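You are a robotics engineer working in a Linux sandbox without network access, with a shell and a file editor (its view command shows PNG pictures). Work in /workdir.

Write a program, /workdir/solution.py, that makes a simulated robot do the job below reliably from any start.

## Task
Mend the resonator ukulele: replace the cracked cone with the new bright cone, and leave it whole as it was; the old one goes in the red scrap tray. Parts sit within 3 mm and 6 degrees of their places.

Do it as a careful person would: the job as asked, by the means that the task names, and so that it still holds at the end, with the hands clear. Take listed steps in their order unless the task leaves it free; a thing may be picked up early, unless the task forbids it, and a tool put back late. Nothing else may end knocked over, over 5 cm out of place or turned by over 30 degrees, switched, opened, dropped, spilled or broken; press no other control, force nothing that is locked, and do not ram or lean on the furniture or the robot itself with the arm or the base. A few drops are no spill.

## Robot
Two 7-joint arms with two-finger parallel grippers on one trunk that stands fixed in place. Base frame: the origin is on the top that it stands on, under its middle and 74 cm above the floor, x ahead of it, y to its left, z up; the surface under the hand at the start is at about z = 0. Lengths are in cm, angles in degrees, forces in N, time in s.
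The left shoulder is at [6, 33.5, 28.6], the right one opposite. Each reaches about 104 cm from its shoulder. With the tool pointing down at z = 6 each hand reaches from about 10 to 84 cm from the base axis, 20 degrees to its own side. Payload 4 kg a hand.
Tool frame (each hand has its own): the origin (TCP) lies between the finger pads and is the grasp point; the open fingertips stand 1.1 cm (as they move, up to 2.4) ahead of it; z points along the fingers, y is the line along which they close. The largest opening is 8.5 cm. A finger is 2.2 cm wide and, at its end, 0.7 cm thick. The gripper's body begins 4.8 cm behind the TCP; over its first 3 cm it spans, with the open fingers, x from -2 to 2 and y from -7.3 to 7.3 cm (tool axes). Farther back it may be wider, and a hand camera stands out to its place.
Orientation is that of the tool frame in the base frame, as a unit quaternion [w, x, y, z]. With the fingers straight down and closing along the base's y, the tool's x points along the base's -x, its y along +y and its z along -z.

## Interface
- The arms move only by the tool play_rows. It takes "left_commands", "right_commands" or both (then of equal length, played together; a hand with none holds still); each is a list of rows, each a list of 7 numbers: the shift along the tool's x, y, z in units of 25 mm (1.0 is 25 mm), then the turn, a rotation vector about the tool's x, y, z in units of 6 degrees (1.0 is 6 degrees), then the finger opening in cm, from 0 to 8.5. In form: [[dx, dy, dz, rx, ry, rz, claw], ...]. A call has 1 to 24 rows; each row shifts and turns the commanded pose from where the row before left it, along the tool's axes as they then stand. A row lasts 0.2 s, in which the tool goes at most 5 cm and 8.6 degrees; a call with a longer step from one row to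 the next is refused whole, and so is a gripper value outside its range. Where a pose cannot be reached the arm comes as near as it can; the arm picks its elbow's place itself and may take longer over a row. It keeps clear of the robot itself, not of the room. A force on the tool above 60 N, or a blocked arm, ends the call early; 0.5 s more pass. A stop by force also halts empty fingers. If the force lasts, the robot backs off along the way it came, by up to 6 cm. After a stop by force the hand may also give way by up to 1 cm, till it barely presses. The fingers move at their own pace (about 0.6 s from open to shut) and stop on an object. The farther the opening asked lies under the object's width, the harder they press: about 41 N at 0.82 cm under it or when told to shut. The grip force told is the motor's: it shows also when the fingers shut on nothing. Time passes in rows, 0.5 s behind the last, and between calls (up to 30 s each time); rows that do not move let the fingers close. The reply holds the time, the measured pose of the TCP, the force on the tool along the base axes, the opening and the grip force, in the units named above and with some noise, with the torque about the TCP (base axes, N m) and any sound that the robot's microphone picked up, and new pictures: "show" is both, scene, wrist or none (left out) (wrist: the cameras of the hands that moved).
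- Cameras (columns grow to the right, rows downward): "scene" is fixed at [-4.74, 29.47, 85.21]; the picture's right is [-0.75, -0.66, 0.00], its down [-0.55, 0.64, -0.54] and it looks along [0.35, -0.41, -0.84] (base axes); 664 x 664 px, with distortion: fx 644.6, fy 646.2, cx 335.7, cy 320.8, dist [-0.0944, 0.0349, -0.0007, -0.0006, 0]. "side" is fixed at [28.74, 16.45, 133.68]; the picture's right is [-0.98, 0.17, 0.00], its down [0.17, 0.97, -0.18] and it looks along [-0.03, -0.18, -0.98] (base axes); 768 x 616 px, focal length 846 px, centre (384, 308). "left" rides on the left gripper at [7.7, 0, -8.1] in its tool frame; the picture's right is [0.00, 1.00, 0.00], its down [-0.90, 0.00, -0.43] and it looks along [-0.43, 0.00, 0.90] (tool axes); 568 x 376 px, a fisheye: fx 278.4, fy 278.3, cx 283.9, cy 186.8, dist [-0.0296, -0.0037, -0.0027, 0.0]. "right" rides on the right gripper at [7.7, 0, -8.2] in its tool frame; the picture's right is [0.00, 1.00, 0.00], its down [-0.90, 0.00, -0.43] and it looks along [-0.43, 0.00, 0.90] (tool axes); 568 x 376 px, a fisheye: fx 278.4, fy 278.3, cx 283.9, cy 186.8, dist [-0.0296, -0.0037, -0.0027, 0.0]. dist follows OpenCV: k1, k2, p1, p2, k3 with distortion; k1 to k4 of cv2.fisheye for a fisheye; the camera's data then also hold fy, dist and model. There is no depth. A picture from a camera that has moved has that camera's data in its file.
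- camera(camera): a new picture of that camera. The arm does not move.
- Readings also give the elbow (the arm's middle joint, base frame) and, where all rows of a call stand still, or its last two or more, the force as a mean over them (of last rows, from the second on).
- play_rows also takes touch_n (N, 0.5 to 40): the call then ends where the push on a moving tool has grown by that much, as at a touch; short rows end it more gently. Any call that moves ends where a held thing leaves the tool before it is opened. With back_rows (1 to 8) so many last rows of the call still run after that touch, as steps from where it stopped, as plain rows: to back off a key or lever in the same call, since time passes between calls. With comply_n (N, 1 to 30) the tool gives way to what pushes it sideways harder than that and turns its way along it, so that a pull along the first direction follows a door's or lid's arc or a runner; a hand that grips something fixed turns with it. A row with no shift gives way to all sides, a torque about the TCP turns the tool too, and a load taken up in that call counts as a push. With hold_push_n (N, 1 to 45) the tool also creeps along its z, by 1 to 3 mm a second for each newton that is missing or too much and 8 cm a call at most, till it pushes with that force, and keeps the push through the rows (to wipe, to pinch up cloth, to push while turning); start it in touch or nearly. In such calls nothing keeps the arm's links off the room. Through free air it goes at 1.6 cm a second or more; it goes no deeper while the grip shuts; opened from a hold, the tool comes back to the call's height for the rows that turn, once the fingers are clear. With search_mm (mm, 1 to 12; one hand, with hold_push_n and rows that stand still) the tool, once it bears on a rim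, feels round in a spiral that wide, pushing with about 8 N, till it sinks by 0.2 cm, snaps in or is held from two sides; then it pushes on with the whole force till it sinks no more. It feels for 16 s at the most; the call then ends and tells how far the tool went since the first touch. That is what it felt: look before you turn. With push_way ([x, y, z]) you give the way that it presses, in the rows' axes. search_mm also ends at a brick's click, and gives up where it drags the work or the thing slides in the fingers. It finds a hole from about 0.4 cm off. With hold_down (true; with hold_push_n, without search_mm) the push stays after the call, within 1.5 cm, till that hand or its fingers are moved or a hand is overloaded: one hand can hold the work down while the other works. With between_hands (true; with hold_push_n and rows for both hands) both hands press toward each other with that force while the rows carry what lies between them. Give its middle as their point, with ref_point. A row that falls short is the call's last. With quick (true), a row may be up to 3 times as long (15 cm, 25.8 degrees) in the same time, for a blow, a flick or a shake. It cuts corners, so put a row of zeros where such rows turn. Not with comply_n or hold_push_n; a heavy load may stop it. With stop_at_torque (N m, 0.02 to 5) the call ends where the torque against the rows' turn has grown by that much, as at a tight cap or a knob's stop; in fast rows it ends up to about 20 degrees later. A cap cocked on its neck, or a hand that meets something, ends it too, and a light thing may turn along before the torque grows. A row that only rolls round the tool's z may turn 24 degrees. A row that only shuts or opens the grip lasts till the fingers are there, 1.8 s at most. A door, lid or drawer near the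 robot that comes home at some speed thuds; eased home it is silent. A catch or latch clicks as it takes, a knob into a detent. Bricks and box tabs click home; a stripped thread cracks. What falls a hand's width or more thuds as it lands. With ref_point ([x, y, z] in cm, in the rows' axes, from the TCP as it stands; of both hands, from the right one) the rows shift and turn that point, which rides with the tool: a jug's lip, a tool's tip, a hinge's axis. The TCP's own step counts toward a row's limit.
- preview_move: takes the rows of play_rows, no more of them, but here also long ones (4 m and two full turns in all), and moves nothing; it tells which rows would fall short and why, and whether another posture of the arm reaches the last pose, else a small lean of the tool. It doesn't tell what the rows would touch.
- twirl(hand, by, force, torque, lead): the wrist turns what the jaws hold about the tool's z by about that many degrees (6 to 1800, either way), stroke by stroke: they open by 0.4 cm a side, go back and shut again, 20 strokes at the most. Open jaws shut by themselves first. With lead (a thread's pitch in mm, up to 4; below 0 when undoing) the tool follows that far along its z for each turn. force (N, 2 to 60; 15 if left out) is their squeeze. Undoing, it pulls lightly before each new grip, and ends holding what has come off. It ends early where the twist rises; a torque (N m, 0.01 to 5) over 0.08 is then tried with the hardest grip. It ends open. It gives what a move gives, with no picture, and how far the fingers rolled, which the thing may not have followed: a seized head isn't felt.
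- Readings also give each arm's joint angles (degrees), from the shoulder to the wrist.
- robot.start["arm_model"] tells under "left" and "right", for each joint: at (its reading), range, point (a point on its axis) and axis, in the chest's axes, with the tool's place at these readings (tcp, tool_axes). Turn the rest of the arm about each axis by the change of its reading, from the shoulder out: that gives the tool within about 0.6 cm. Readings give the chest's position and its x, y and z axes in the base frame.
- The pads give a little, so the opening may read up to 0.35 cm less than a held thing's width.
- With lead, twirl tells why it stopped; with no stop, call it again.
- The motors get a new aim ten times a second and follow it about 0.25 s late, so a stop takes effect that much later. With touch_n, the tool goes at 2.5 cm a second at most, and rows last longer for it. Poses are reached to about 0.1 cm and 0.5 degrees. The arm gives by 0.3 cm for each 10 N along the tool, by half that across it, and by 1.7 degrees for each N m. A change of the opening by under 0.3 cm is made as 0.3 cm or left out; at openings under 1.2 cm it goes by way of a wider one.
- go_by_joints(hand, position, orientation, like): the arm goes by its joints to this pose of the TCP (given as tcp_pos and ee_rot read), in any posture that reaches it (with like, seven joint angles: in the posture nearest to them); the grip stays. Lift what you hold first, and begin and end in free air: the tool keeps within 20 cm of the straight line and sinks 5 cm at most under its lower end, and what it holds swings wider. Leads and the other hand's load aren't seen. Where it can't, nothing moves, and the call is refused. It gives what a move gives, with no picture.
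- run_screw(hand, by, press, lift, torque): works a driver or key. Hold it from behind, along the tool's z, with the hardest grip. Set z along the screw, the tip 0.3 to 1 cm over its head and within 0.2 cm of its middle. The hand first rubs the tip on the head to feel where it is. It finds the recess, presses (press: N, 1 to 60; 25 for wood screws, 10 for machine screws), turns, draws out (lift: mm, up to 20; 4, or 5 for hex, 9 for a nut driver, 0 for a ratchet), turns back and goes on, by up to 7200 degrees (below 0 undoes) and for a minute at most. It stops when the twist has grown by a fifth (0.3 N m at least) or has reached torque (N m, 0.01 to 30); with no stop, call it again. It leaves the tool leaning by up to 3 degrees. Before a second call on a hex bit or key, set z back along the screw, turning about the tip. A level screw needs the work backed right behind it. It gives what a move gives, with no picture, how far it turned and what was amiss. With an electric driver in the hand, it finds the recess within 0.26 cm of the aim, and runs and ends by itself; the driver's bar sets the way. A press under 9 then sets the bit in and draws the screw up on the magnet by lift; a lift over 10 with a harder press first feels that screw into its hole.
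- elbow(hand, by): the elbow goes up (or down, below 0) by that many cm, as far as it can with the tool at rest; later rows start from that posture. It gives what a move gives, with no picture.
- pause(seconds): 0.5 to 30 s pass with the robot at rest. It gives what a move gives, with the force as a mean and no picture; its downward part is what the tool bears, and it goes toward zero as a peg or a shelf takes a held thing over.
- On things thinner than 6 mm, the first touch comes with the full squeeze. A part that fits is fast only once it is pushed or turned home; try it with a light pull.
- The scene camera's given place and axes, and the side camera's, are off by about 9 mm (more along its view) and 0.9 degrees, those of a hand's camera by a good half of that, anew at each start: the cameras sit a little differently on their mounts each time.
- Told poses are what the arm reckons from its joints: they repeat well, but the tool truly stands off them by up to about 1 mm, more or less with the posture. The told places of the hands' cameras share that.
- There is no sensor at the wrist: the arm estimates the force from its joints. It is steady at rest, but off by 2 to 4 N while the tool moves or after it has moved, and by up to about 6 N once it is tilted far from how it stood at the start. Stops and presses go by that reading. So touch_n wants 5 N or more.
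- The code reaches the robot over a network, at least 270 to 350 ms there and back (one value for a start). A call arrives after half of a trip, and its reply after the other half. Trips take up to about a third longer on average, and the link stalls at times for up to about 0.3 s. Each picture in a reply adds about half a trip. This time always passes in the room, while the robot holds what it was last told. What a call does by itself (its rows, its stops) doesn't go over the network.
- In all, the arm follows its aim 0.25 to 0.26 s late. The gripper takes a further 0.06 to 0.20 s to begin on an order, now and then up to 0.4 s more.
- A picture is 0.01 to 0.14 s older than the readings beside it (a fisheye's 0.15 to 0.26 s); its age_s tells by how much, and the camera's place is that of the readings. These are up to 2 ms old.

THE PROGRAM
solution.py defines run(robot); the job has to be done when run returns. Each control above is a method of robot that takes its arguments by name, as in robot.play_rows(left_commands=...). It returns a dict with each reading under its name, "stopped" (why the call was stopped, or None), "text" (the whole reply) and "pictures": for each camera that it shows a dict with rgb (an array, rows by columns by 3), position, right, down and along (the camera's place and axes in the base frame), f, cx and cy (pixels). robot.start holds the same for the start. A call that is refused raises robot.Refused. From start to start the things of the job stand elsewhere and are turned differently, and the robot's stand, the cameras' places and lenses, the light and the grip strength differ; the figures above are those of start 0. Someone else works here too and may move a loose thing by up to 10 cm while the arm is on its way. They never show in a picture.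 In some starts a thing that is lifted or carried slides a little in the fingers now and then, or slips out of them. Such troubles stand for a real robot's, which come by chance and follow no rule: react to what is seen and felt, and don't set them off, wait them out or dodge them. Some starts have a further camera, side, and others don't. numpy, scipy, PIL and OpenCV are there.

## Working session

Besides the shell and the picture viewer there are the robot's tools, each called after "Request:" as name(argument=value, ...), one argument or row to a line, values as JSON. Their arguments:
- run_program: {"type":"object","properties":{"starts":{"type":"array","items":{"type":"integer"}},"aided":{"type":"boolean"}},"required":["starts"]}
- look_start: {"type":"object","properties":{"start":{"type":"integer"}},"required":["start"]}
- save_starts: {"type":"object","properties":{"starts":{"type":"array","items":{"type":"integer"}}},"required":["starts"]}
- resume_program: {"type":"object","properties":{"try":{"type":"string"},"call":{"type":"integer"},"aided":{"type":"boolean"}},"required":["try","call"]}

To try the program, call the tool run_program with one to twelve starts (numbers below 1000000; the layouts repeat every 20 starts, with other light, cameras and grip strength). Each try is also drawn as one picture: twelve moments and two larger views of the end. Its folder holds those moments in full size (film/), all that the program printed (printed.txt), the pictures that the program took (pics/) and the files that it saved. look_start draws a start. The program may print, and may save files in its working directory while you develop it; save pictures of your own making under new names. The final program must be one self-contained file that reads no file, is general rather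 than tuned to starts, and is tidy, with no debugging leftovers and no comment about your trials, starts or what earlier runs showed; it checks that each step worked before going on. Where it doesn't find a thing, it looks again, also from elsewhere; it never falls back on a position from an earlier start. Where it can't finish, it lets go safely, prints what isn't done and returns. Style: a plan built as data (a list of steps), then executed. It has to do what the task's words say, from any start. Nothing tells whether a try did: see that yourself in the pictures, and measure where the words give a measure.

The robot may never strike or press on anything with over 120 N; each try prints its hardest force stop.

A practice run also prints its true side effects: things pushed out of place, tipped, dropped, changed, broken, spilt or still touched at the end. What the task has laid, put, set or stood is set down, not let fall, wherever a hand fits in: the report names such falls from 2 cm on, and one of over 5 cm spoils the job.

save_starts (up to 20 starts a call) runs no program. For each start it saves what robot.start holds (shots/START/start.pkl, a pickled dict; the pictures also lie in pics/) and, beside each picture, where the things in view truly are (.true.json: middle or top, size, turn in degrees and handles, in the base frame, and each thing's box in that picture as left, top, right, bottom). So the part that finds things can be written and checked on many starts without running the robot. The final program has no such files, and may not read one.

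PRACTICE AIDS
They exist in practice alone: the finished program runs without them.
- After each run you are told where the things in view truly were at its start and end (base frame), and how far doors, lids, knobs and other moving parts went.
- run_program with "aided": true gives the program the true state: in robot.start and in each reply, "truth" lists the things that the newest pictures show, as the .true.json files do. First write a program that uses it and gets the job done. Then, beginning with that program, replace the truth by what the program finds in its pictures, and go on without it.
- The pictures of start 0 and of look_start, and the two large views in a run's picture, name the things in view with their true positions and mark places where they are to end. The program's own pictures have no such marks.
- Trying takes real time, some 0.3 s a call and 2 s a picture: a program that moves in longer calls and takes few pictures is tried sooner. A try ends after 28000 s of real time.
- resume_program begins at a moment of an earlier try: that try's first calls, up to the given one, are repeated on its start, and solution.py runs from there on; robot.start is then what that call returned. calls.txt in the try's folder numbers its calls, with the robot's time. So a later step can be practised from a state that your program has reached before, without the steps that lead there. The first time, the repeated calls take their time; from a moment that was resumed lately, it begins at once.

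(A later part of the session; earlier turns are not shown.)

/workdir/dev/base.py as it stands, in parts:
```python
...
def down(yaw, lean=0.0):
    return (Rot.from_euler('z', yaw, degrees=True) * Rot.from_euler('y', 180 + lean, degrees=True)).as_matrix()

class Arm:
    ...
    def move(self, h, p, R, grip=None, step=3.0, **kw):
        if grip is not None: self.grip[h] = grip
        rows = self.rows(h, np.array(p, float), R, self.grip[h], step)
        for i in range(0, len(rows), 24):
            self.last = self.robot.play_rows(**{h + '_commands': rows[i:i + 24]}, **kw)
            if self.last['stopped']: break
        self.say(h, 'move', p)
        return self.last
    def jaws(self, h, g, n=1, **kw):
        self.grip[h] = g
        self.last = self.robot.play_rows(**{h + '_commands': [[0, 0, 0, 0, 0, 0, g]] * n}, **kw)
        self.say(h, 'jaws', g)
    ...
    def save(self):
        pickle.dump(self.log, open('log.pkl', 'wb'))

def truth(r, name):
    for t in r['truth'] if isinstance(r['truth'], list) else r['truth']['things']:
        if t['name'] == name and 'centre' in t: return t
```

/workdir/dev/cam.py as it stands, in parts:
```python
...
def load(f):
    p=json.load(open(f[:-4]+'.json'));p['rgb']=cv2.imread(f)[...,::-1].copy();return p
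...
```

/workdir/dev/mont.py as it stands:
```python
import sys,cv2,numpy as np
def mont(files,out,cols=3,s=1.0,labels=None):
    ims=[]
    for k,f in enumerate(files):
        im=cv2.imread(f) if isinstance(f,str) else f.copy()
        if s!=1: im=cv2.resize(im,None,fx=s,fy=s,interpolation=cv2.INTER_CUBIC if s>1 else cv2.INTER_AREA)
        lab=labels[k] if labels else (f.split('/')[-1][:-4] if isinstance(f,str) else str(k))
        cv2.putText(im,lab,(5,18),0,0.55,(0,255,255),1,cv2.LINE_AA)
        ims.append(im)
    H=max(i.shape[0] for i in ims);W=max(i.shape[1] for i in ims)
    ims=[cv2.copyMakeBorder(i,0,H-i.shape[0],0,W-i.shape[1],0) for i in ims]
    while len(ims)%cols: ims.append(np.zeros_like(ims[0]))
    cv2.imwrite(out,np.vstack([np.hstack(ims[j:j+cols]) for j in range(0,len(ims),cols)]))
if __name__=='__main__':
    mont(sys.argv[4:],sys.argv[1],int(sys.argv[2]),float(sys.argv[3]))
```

View /workdir/tmp/a.png

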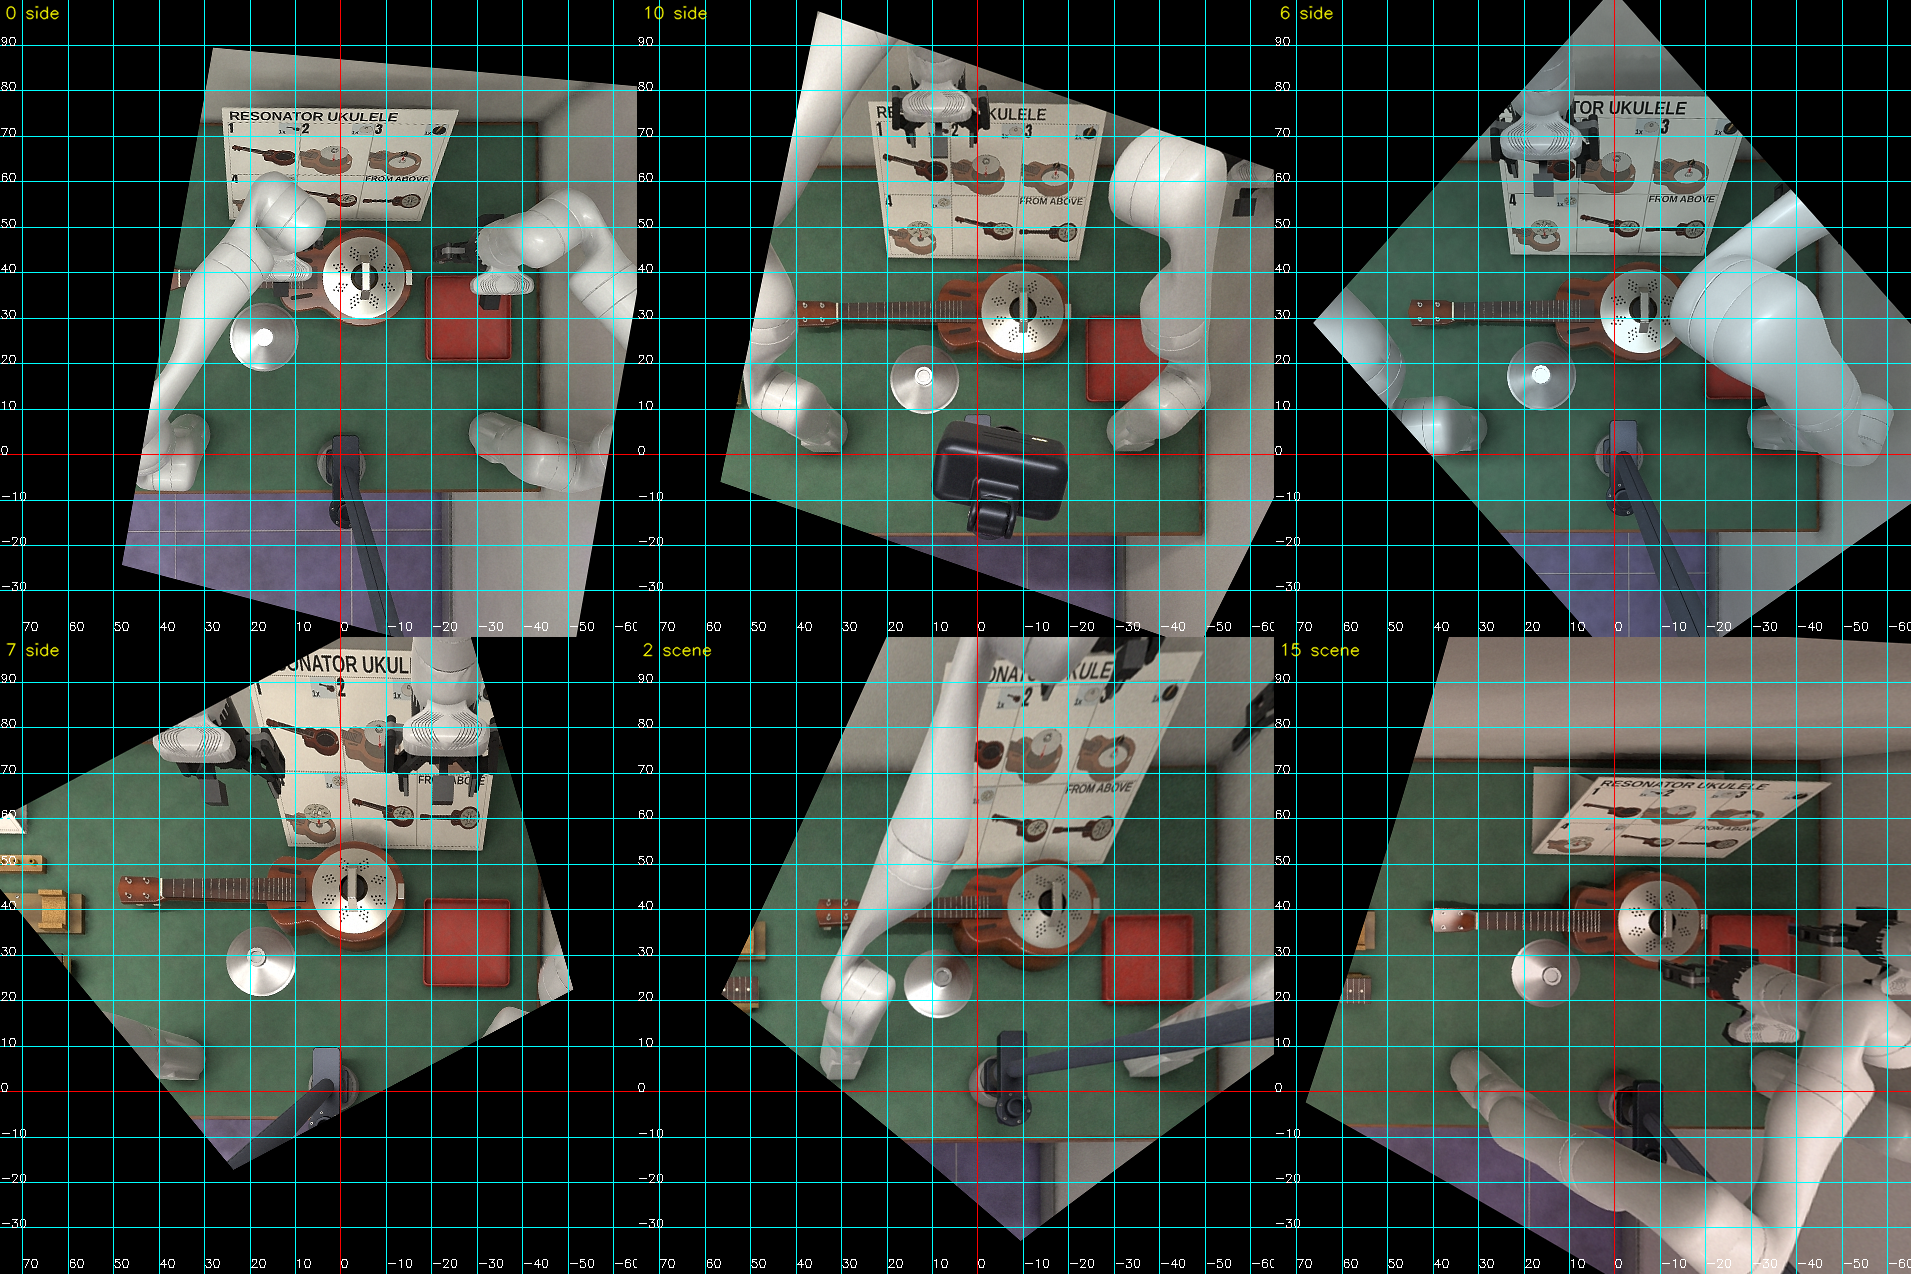

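```bash
cd /workdir; cat > dev/e2.py <<'E'
def run(robot):
    a = Arm(robot); h='left'
    c = np.array(truth(robot.start, 'cover plate')['centre'])[:2]
    b = np.array(truth(robot.start, 'bright cone')['centre'])[:2]
    tr = np.array(truth(robot.start, 'red scrap tray')['centre'])[:2]
    def snap(tag):
        r = a.snap(h, tag)
        print('   ', tag, [(t['name'][:9], t['centre'], t['yaw'], t['tilt']) for t in r['truth'] if 'centre' in t and t['name'][:5] in ('cover','bridg','crack','brigh','reson')])
    def go(xy, z, yaw=0, lean=0, **kw):
        a.move(h, [xy[0], xy[1], z], down(yaw, lean), **kw)
    a.move('right', [48, -30, 45], down(0)); print(a.last['right_elbow'])
    for d, z, yaw, lean in [((0,0),18,0,0), ((3,8),16,-40,0), ((2,-7),16,60,0), ((-5,0),15,0,-25), ((8,0),22,0,15)]:
        go(c+d, z, yaw, lean); snap('cal')
    go(c, 14, grip=4); go(c, 10.4, step=1.5); snap('at strap')
    a.jaws(h, 0); snap('strap held')
    go(c, 13, step=1); snap('cover lifted')
    P=np.array([55,38]); Q=np.array([21,-3])
    go(c, 15); go(c+[0,30],15); go(P,15); go(P, 6.5); go(P, 4.5, touch_n=6); snap('cover down')
    a.jaws(h, 4); go(P, 14); snap('cover parked')
    go(c+[0,30],16)
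    for d, z, yaw, lean in [((0,0),18,0,0), ((0,0),13,0,0), ((0,0),13,60,0), ((-3,0),12,0,-30), ((0,0),12,90,-30)]:
        go(c+d, z, yaw, lean, grip=8.5); snap('open')
    go(c, 13, grip=3); go(c, 9.95, step=1.5); snap('at saddle')
    a.jaws(h, 0); snap('saddle held')
    go(c, 13, step=1); snap('biscuit lifted')
    go(Q, 13); go(Q, 5); go(Q, 3, touch_n=6); snap('biscuit down')
    a.jaws(h, 3); go(Q, 8); snap('biscuit parked')
    go(Q, 14, grip=8.5); snap('biscuit parked high')
    go(c, 14); snap('cracked')
    go(c, 11, grip=6); snap('cracked'); go(c, 7.9, step=1.5); snap('at cup')
    a.jaws(h, 0); snap('cup held')
    go(c, 13, step=1); snap('cracked lifted')
    go(tr, 13, -60); snap('over tray'); go(tr, 6.5,-60); go(tr, 4, -60, touch_n=6); snap('in tray')
    a.jaws(h, 6); go(tr, 14,-60); snap('tray done')
    go(c, 16, grip=8.5); snap('well')
    go(c+[-3,0], 12, 0, -30); snap('well')
    go(c, 16); go(b, 16); snap('bright'); go(b, 8, grip=6); go(b, 4.5, step=1.5); snap('at cup')
    a.jaws(h, 0); snap('cup held')
    go(b, 13, step=2); snap('bright lifted')
    go(c, 13); snap('over well'); go(c, 11.5); go(c, 7.4, touch_n=6); snap('seated')
    a.jaws(h, 6); go(c, 14); snap('bright in')
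    a.snap('scene','s'); a.snap('side','s')
    a.save()
E
cat dev/base.py dev/e2.py > solution.py
```

```text
(no output)
```

Request:
run_program(
  starts=[0],
  aided=true,
)

```text
start 0: the program ran to its end; ended at 130 s after 96 calls; force stops 0; side effects: none; picture: runs/003_start0/film.png
truly, at the start (base frame, cm): bright cone middle [27.3, 16.5, 1.6], turned -90.0 degrees; bridge biscuit middle [39.8, -4.5, 7.2], turned -90.0 degrees; cover plate middle [39.8, -4.5, 7.4], turned -90.0 degrees; cracked cone middle [39.8, -4.5, 5.0], turned -90.0 degrees; red scrap tray top [31.3, -28.0, 0.4], turned 90.0 degrees; resonator ukulele middle [39.8, 14.5, 3.5], turned -90.0 degrees; ukulele leaflet middle [62.6, 2.9, 13.3], turned -91.0 degrees; red scrap tray middle [31.3, -28.0, 1.0], turned -90.0 degrees
truly, at the end (base frame, cm): bright cone middle [27.9, 22.6, 1.6], turned -89.0 degrees; bridge biscuit middle [21.0, -3.1, 1.1], turned -90.0 degrees; cover plate middle [55.1, 37.9, 2.0], turned -90.0 degrees; cracked cone middle [31.2, -27.9, 2.0], turned -151.0 degrees; red scrap tray top [31.3, -28.0, 0.4], turned 90.0 degrees; resonator ukulele middle [39.8, 14.4, 3.5], turned -90.0 degrees; ukulele leaflet middle [62.6, 2.9, 13.3], turned -91.0 degrees; red scrap tray middle [31.3, -28.0, 1.0], turned -90.0 degrees
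('bright co', [27.9, 22.6, 1.6], -89.0, 0), ('bridge bi', [21.0, -3.1, 1.1], -90.0, 0), ('cover pla', [55.1, 37.9, 2.0], -90.0, 0), ('cracked c', [31.2, -27.9, 2.0], -151.0, 0), ('resonator', [39.8, 14.4, 3.5], -90.0, 0)]
jaws 0 -> 115.5 [27.33, 16.49, 4.58] [-0.002, 0.001, 1.0, -0.004] F [0.2, -0.1, -0.7] w 0.0 31.6 None [40.3, 27.1, 4.4, 138.8, -10.0, 14.3, 153.3] []
    cup held [('bright co', [27.9, 22.6, 1.6], -89.0, 0), ('bridge bi', [21.0, -3.1, 1.1], -90.0, 0), ('cover pla', [55.1, 37.9, 2.0], -90.0, 0), ('cracked c', [31.2, -27.9, 2.0], -151.0, 0), ('resonator', [39.8, 14.4, 3.5], -90.0, 0)]
move [27.3 16.5 13. ] -> 117.8 [27.3, 16.53, 13.07] [0.0, 0.0, 1.0, 0.001] F [0.7, -1.6, 0.0] w 0.0 32.1 None [45.3, 12.0, 9.0, 132.9, -3.0, 35.3, 145.9] []
    bright lifted [('bright co', [27.9, 22.6, 1.6], -89.0, 0), ('bridge bi', [21.0, -3.1, 1.1], -90.0, 0), ('cover pla', [55.1, 37.9, 2.0], -90.0, 0), ('cracked c', [31.2, -27.9, 2.0], -151.0, 0), ('resonator', [39.8, 14.4, 3.5], -90.0, 0)]
move [39.8 -4.5 13. ] -> 121.0 [39.85, -4.52, 12.94] [-0.001, -0.001, 1.0, 0.003] F [0.5, 0.1, -1.0] w 0.0 31.7 None [53.0, 36.8, 8.1, 89.2, -5.7, 54.8, 136.8] []
    over well [('bright co', [27.9, 22.6, 1.6], -89.0, 0), ('bridge bi', [21.0, -3.1, 1.1], -90.0, 0), ('cover pla', [55.1, 37.9, 2.0], -90.0, 0), ('cracked c', [31.2, -27.9, 2.0], -151.0, 0), ('resonator', [39.8, 14.4, 3.5], -90.0, 0)]
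move [39.8 -4.5 11.5] -> 122.5 [39.84, -4.52, 11.53] [0.003, -0.001, 1.0, -0.002] F [1.4, 0.1, 0.3] w 0.0 32.1 None [52.7, 37.5, 7.7, 90.9, -5.8, 51.6, 136.9] []
move [39.8 -4.5  7.4] -> 125.0 [39.76, -4.53, 7.38] [0.0, -0.001, 1.0, 0.002] F [0.8, 1.9, 0.0] w 0.0 31.8 None [52.0, 41.5, 6.5, 92.4, -5.8, 46.6, 136.8] []
    seated [('bright co', [27.9, 22.6, 1.6], -89.0, 0), ('bridge bi', [21.0, -3.1, 1.1], -90.0, 0), ('cover pla', [55.1, 37.9, 2.0], -90.0, 0), ('cracked c', [31.2, -27.9, 2.0], -151.0, 0), ('resonator', [39.8, 14.4, 3.5], -90.0, 0)]
jaws 6 -> 127.2 [39.77, -4.53, 7.42] [0.0, 0.0, 1.0, 0.002] F [0.7, 1.7, 0.1] w 6.04 0.0 None [52.0, 41.4, 6.6, 92.5, -5.8, 46.5, 136.9] []
move [39.8 -4.5 14. ] -> 128.6 [39.8, -4.47, 13.94] [-0.002, -0.001, 1.0, -0.003] F [1.9, 0.0, -1.6] w 6.04 0.1 None [52.7, 35.7, 8.1, 89.2, -6.2, 55.5, 137.4] []
    bright in [('bright co', [27.9, 22.6, 1.6], -89.0, 0), ('bridge bi', [21.0, -3.1, 1.1], -90.0, 0), ('cover pla', [55.1, 37.9, 2.0], -90.0, 0), ('cracked c', [31.2, -27.9, 2.0], -151.0, 0), ('resonator', [39.8, 14.4, 3.5], -90.0, 0)]
```

```bash
cd /workdir; cut -c1-230 runs/003_start0/printed.txt | sed -e "s/('resonator[^)]*)//" -e 's/\] \[\]$/]/' | grep -v '^move.*None' | cut -c1-200; grep -v None runs/003_start0/printed.txt | grep '^move'; python - <<'E'
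import sys;sys.path.insert(0,'dev')
import pickle
from mont import mont
log=pickle.load(open('runs/003_start0/log.pkl','rb'))
L=[(t,r['pictures'][c]['rgb'][...,::-1]) for t,c,r in log if c=='left']
for k,(a,b) in enumerate([(5,17),(17,29),(29,41)]):
    mont([i for t,i in L[a:b]],f'tmp/m{k}.png',3,1.1,[f'{a+j} {t}' for j,(t,i) in enumerate(L[a:b])])
E
```

```text
move [ 48 -30  45] -> 2.0 [45.47, -25.73, 38.79] [0.004, -0.006, 1.0, 0.001] F [1.1, -0.5, -2.0] w 8.52 0.1 stopped in row 7 (right hand): the arm was blocked (upper arm on something outside); the com
[16.18, -38.01, 69.09]
    cal [('bright co', [27.3, 16.5, 1.6], -90.0, 0), ('bridge bi', [39.8, -4.5, 7.2], -90.0, 0), ('cover pla', [39.8, -4.5, 7.4], -90.0, 0), ('cracked c', [39.8, -4.5, 5.0], -90.0, 0), ]
    cal [('bright co', [27.3, 16.5, 1.6], -90.0, 0), ('bridge bi', [39.8, -4.5, 7.2], -90.0, 0), ('cover pla', [39.8, -4.5, 7.4], -90.0, 0), ('cracked c', [39.8, -4.5, 5.0], -90.0, 0), ]
    cal [('bright co', [27.3, 16.5, 1.6], -90.0, 0), ('bridge bi', [39.8, -4.5, 7.2], -90.0, 0), ('cover pla', [39.8, -4.5, 7.4], -90.0, 0), ('cracked c', [39.8, -4.5, 5.0], -90.0, 0), ]
    cal [('bright co', [27.3, 16.5, 1.6], -90.0, 0), ('bridge bi', [39.8, -4.5, 7.2], -90.0, 0), ('cover pla', [39.8, -4.5, 7.4], -90.0, 0), ('cracked c', [39.8, -4.5, 5.0], -90.0, 0), ]
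    cal [('bright co', [27.3, 16.5, 1.6], -90.0, 0), ('bridge bi', [39.8, -4.5, 7.2], -90.0, 0), ('cover pla', [39.8, -4.5, 7.4], -90.0, 0), ('cracked c', [39.8, -4.5, 5.0], -90.0, 0), ]
    at strap [('bright co', [27.3, 16.5, 1.6], -90.0, 0), ('bridge bi', [39.8, -4.5, 7.2], -90.0, 0), ('cover pla', [39.8, -4.5, 7.4], -90.0, 0), ('cracked c', [39.8, -4.5, 5.0], -90.0, 0), ('resonato
jaws 0 -> 22.2 [39.85, -4.52, 10.44] [0.001, 0.002, 1.0, -0.002] F [-2.0, 0.6, 1.3] w 1.8 41.1 None [29.2, 42.9, -30.9, 90.3, 25.6, 53.7, 111.5]
    strap held [('bright co', [27.3, 16.5, 1.6], -90.0, 0), ('bridge bi', [39.8, -4.6, 7.2], -90.0, 0), ('cover pla', [39.8, -4.6, 7.4], -90.0, 0), ('cracked c', [39.8, -4.6, 5.0], -90.0, 0), ('resona
    cover lifted [('bright co', [27.3, 16.5, 1.6], -90.0, 0), ('bridge bi', [39.8, -4.6, 7.2], -90.0, 0), ('cover pla', [39.7, -4.6, 9.9], -90.0, 1), ('cracked c', [39.8, -4.6, 5.0], -90.0, 0), ('reso
move [55.  38.   4.5] -> 34.3 [55.09, 37.98, 5.02] [0.002, 0.001, 1.0, -0.001] F [1.0, 0.3, -0.1] w 1.8 40.8 stopped in row 1 (left hand): the force on the tool changed by as much as was asked; the co
    cover down [('bright co', [27.3, 16.5, 1.6], -90.0, 0), ('bridge bi', [39.8, -4.6, 7.2], -90.0, 0), ('cover pla', [55.1, 37.9, 2.0], -90.0, 0), ('cracked c', [39.8, -4.6, 5.0], -90.0, 0), ('resona
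jaws 4 -> 36.3 [55.08, 37.98, 5.01] [0.002, 0.001, 1.0, -0.001] F [1.2, 0.1, -1.3] w 4.0 0.0 None [-23.2, 46.5, -28.0, 95.3, 28.4, 45.3, 162.4]
    cover parked [('bright co', [27.3, 16.5, 1.6], -90.0, 0), ('bridge bi', [39.8, -4.6, 7.2], -90.0, 0), ('cover pla', [55.1, 37.9, 2.0], -90.0, 0), ('cracked c', [39.8, -4.6, 5.0], -90.0, 0), ('reso
    open [('bright co', [27.3, 16.5, 1.6], -90.0, 0), ('bridge bi', [39.8, -4.6, 7.2], -90.0, 0), ('cover pla', [55.1, 37.9, 2.0], -90.0, 0), ('cracked c', [39.8, -4.6, 5.0], -90.0, 0), ]
    open [('bright co', [27.3, 16.5, 1.6], -90.0, 0), ('bridge bi', [39.8, -4.6, 7.2], -90.0, 0), ('cover pla', [55.1, 37.9, 2.0], -90.0, 0), ('cracked c', [39.8, -4.6, 5.0], -90.0, 0), ]
    open [('bright co', [27.3, 16.5, 1.6], -90.0, 0), ('bridge bi', [39.8, -4.6, 7.2], -90.0, 0), ('cover pla', [55.1, 37.9, 2.0], -90.0, 0), ('cracked c', [39.8, -4.6, 5.0], -90.0, 0), ]
    open [('bright co', [27.3, 16.5, 1.6], -90.0, 0), ('bridge bi', [39.8, -4.6, 7.2], -90.0, 0), ('cover pla', [55.1, 37.9, 2.0], -90.0, 0), ('cracked c', [39.8, -4.6, 5.0], -90.0, 0), ]
    open [('bright co', [27.3, 16.5, 1.6], -90.0, 0), ('bridge bi', [39.8, -4.6, 7.2], -90.0, 0), ('cover pla', [55.1, 37.9, 2.0], -90.0, 0), ('cracked c', [39.8, -4.6, 5.0], -90.0, 0), ]
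    at saddle [('bright co', [27.3, 16.5, 1.6], -90.0, 0), ('bridge bi', [39.8, -4.6, 7.2], -90.0, 0), ('cover pla', [55.1, 37.9, 2.0], -90.0, 0), ('cracked c', [39.8, -4.6, 5.0], -90.0, 0), ('resonat
jaws 0 -> 64.8 [39.82, -4.41, 9.98] [-0.002, -0.002, 1.0, 0.001] F [0.4, -1.3, -1.6] w 0.41 36.4 None [63.4, 40.7, 25.7, 91.8, -21.0, 52.5, 149.6]
    saddle held [('bright co', [27.3, 16.5, 1.6], -90.0, 0), ('bridge bi', [39.8, -4.5, 7.2], -90.0, 0), ('cover pla', [55.1, 37.9, 2.0], -90.0, 0), ('cracked c', [39.8, -4.5, 5.0], -90.0, 0), ('reson
    biscuit lifted [('bright co', [27.3, 16.5, 1.6], -90.0, 0), ('bridge bi', [39.7, -4.6, 10.2], -90.0, 0), ('cover pla', [55.1, 37.9, 2.0], -90.0, 0), ('cracked c', [39.8, -4.5, 5.0], -90.0, 0), ('r
move [21 -3  3] -> 72.8 [21.03, -3.04, 3.92] [-0.002, -0.002, 1.0, 0.0] F [-0.9, -0.3, 1.6] w 0.41 36.6 stopped in row 1 (left hand): the force on the tool changed by as much as was asked; the command
    biscuit down [('bright co', [27.3, 16.5, 1.6], -90.0, 0), ('bridge bi', [21.0, -3.1, 1.1], -90.0, 0), ('cover pla', [55.1, 37.9, 2.0], -90.0, 0), ('cracked c', [39.8, -4.5, 5.0], -90.0, 0), ('reso
jaws 3 -> 74.8 [21.03, -3.05, 3.91] [-0.002, -0.002, 1.0, 0.0] F [-1.1, -0.7, 0.6] w 2.99 0.0 None [81.8, 36.7, 20.7, 117.3, -25.1, 30.3, 137.0]
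    biscuit parked [('bright co', [27.3, 16.5, 1.6], -90.0, 0), ('bridge bi', [21.0, -3.1, 1.1], -90.0, 0), ('cover pla', [55.1, 37.9, 2.0], -90.0, 0), ('cracked c', [39.8, -4.5, 5.0], -90.0, 0), ('re
    biscuit parked high [('bright co', [27.3, 16.5, 1.6], -90.0, 0), ('bridge bi', [21.0, -3.1, 1.1], -90.0, 0), ('cover pla', [55.1, 37.9, 2.0], -90.0, 0), ('cracked c', [39.8, -4.5, 5.0], -90.0, 0),
    cracked [('bright co', [27.3, 16.5, 1.6], -90.0, 0), ('bridge bi', [21.0, -3.1, 1.1], -90.0, 0), ('cover pla', [55.1, 37.9, 2.0], -90.0, 0), ('cracked c', [39.8, -4.5, 5.0], -90.0, 0), ('resonator
    cracked [('bright co', [27.3, 16.5, 1.6], -90.0, 0), ('bridge bi', [21.0, -3.1, 1.1], -90.0, 0), ('cover pla', [55.1, 37.9, 2.0], -90.0, 0), ('cracked c', [39.8, -4.5, 5.0], -90.0, 0), ('resonator
    at cup [('bright co', [27.3, 16.5, 1.6], -90.0, 0), ('bridge bi', [21.0, -3.1, 1.1], -90.0, 0), ('cover pla', [55.1, 37.9, 2.0], -90.0, 0), ('cracked c', [39.8, -4.5, 5.0], -90.0, 0), 
jaws 0 -> 86.5 [39.8, -4.46, 7.9] [0.002, -0.003, 1.0, 0.003] F [1.3, 0.1, 0.1] w 3.81 41.1 None [63.7, 42.6, 25.6, 92.9, -22.0, 49.7, 150.0]
    cup held [('bright co', [27.3, 16.5, 1.6], -90.0, 0), ('bridge bi', [21.0, -3.1, 1.1], -90.0, 0), ('cover pla', [55.1, 37.9, 2.0], -90.0, 0), ('cracked c', [39.8, -4.5, 5.0], -90.0, 0), ('resonato
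    cracked lifted [('bright co', [27.3, 16.5, 1.6], -90.0, 0), ('bridge bi', [21.0, -3.1, 1.1], -90.0, 0), ('cover pla', [55.1, 37.9, 2.0], -90.0, 0), ('cracked c', [39.7, -4.5, 10.1], -91.0, 1), ('r
    over tray [('bright co', [27.3, 16.5, 1.6], -90.0, 0), ('bridge bi', [21.0, -3.1, 1.1], -90.0, 0), ('cover pla', [55.1, 37.9, 2.0], -90.0, 0), ('cracked c', [31.2, -28.1, 10.1], -150.0, 1), ('reso
move [ 31.3 -28.    4. ] -> 96.3 [31.34, -27.88, 4.89] [0.002, 0.501, 0.865, 0.002] F [1.4, 1.7, -0.2] w 3.81 41.0 stopped in row 1 (left hand): the force on the tool changed by as much as was asked; 
    in tray [('bright co', [27.3, 16.5, 1.6], -90.0, 0), ('bridge bi', [21.0, -3.1, 1.1], -90.0, 0), ('cover pla', [55.1, 37.9, 2.0], -90.0, 0), ('cracked c', [31.3, -27.9, 2.0], -151.0, 0), ('resonat
jaws 6 -> 98.2 [31.33, -27.89, 4.88] [-0.002, 0.502, 0.865, 0.003] F [1.2, 0.2, -1.0] w 6.04 0.0 None [67.8, 62.3, 1.0, 50.7, -0.8, 67.5, 173.3]
    tray done [('bright co', [27.3, 16.5, 1.6], -90.0, 0), ('bridge bi', [21.0, -3.1, 1.1], -90.0, 0), ('cover pla', [55.1, 37.9, 2.0], -90.0, 0), ('cracked c', [31.2, -27.9, 2.0], -151.0, 0), ('reson
    well [('bright co', [27.3, 16.5, 1.6], -90.0, 0), ('bridge bi', [21.0, -3.1, 1.1], -90.0, 0), ('cover pla', [55.1, 37.9, 2.0], -90.0, 0), ('cracked c', [31.2, -27.9, 2.0], -151.0, 0), 
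    well [('bright co', [27.3, 16.5, 1.6], -90.0, 0), ('bridge bi', [21.0, -3.1, 1.1], -90.0, 0), ('cover pla', [55.1, 37.9, 2.0], -90.0, 0), ('cracked c', [31.2, -27.9, 2.0], -151.0, 0), 
    bright [('bright co', [27.3, 16.5, 1.6], -90.0, 0), ('bridge bi', [21.0, -3.1, 1.1], -90.0, 0), ('cover pla', [55.1, 37.9, 2.0], -90.0, 0), ('cracked c', [31.2, -27.9, 2.0], -151.0, 0), ('resonato
    at cup [('bright co', [27.9, 22.6, 1.6], -89.0, 0), ('bridge bi', [21.0, -3.1, 1.1], -90.0, 0), ('cover pla', [55.1, 37.9, 2.0], -90.0, 0), ('cracked c', [31.2, -27.9, 2.0], -151.0, 0), ('resonato
jaws 0 -> 115.5 [27.33, 16.49, 4.58] [-0.002, 0.001, 1.0, -0.004] F [0.2, -0.1, -0.7] w 0.0 31.6 None [40.3, 27.1, 4.4, 138.8, -10.0, 14.3, 153.3]
    cup held [('bright co', [27.9, 22.6, 1.6], -89.0, 0), ('bridge bi', [21.0, -3.1, 1.1], -90.0, 0), ('cover pla', [55.1, 37.9, 2.0], -90.0, 0), ('cracked c', [31.2, -27.9, 2.0], -151.0, 0), ('resona
    bright lifted [('bright co', [27.9, 22.6, 1.6], -89.0, 0), ('bridge bi', [21.0, -3.1, 1.1], -90.0, 0), ('cover pla', [55.1, 37.9, 2.0], -90.0, 0), ('cracked c', [31.2, -27.9, 2.0], -151.0, 0), ('r
    over well [('bright co', [27.9, 22.6, 1.6], -89.0, 0), ('bridge bi', [21.0, -3.1, 1.1], -90.0, 0), ('cover pla', [55.1, 37.9, 2.0], -90.0, 0), ('cracked c', [31.2, -27.9, 2.0], -151.0, 0), ('reson
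    seated [('bright co', [27.9, 22.6, 1.6], -89.0, 0), ('bridge bi', [21.0, -3.1, 1.1], -90.0, 0), ('cover pla', [55.1, 37.9, 2.0], -90.0, 0), ('cracked c', [31.2, -27.9, 2.0], -151.0, 0), ('resonato
jaws 6 -> 127.2 [39.77, -4.53, 7.42] [0.0, 0.0, 1.0, 0.002] F [0.7, 1.7, 0.1] w 6.04 0.0 None [52.0, 41.4, 6.6, 92.5, -5.8, 46.5, 136.9]
    bright in [('bright co', [27.9, 22.6, 1.6], -89.0, 0), ('bridge bi', [21.0, -3.1, 1.1], -90.0, 0), ('cover pla', [55.1, 37.9, 2.0], -90.0, 0), ('cracked c', [31.2, -27.9, 2.0], -151.0, 0), ('reson
move [ 48 -30  45] -> 2.0 [45.47, -25.73, 38.79] [0.004, -0.006, 1.0, 0.001] F [1.1, -0.5, -2.0] w 8.52 0.1 stopped in row 7 (right hand): the arm was blocked (upper arm on something outside); the commanded pose is now the measured one [-22.3, 16.2, -45.2, 77.5, 11.5, 90.4, 159.1] []
move [55.  38.   4.5] -> 34.3 [55.09, 37.98, 5.02] [0.002, 0.001, 1.0, -0.001] F [1.0, 0.3, -0.1] w 1.8 40.8 stopped in row 1 (left hand): the force on the tool changed by as much as was asked; the commanded pose now lies on the row's line, as far along as the tool got [-23.2, 46.4, -28.0, 95.3, 28.4, 45.3, 162.4] []
move [21 -3  3] -> 72.8 [21.03, -3.04, 3.92] [-0.002, -0.002, 1.0, 0.0] F [-0.9, -0.3, 1.6] w 0.41 36.6 stopped in row 1 (left hand): the force on the tool changed by as much as was asked; the commanded pose now lies on the row's line, as far along as the tool got [81.8, 36.7, 20.7, 117.3, -25.1, 30.3, 137.0] []
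move [ 31.3 -28.    4. ] -> 96.3 [31.34, -27.88, 4.89] [0.002, 0.501, 0.865, 0.002] F [1.4, 1.7, -0.2] w 3.81 41.0 stopped in row 1 (left hand): the force on the tool changed by as much as was asked; the commanded pose now lies on the row's line, as far along as the tool got [67.9, 61.9, 1.1, 51.6, -0.7, 66.5, 173.2] []
```

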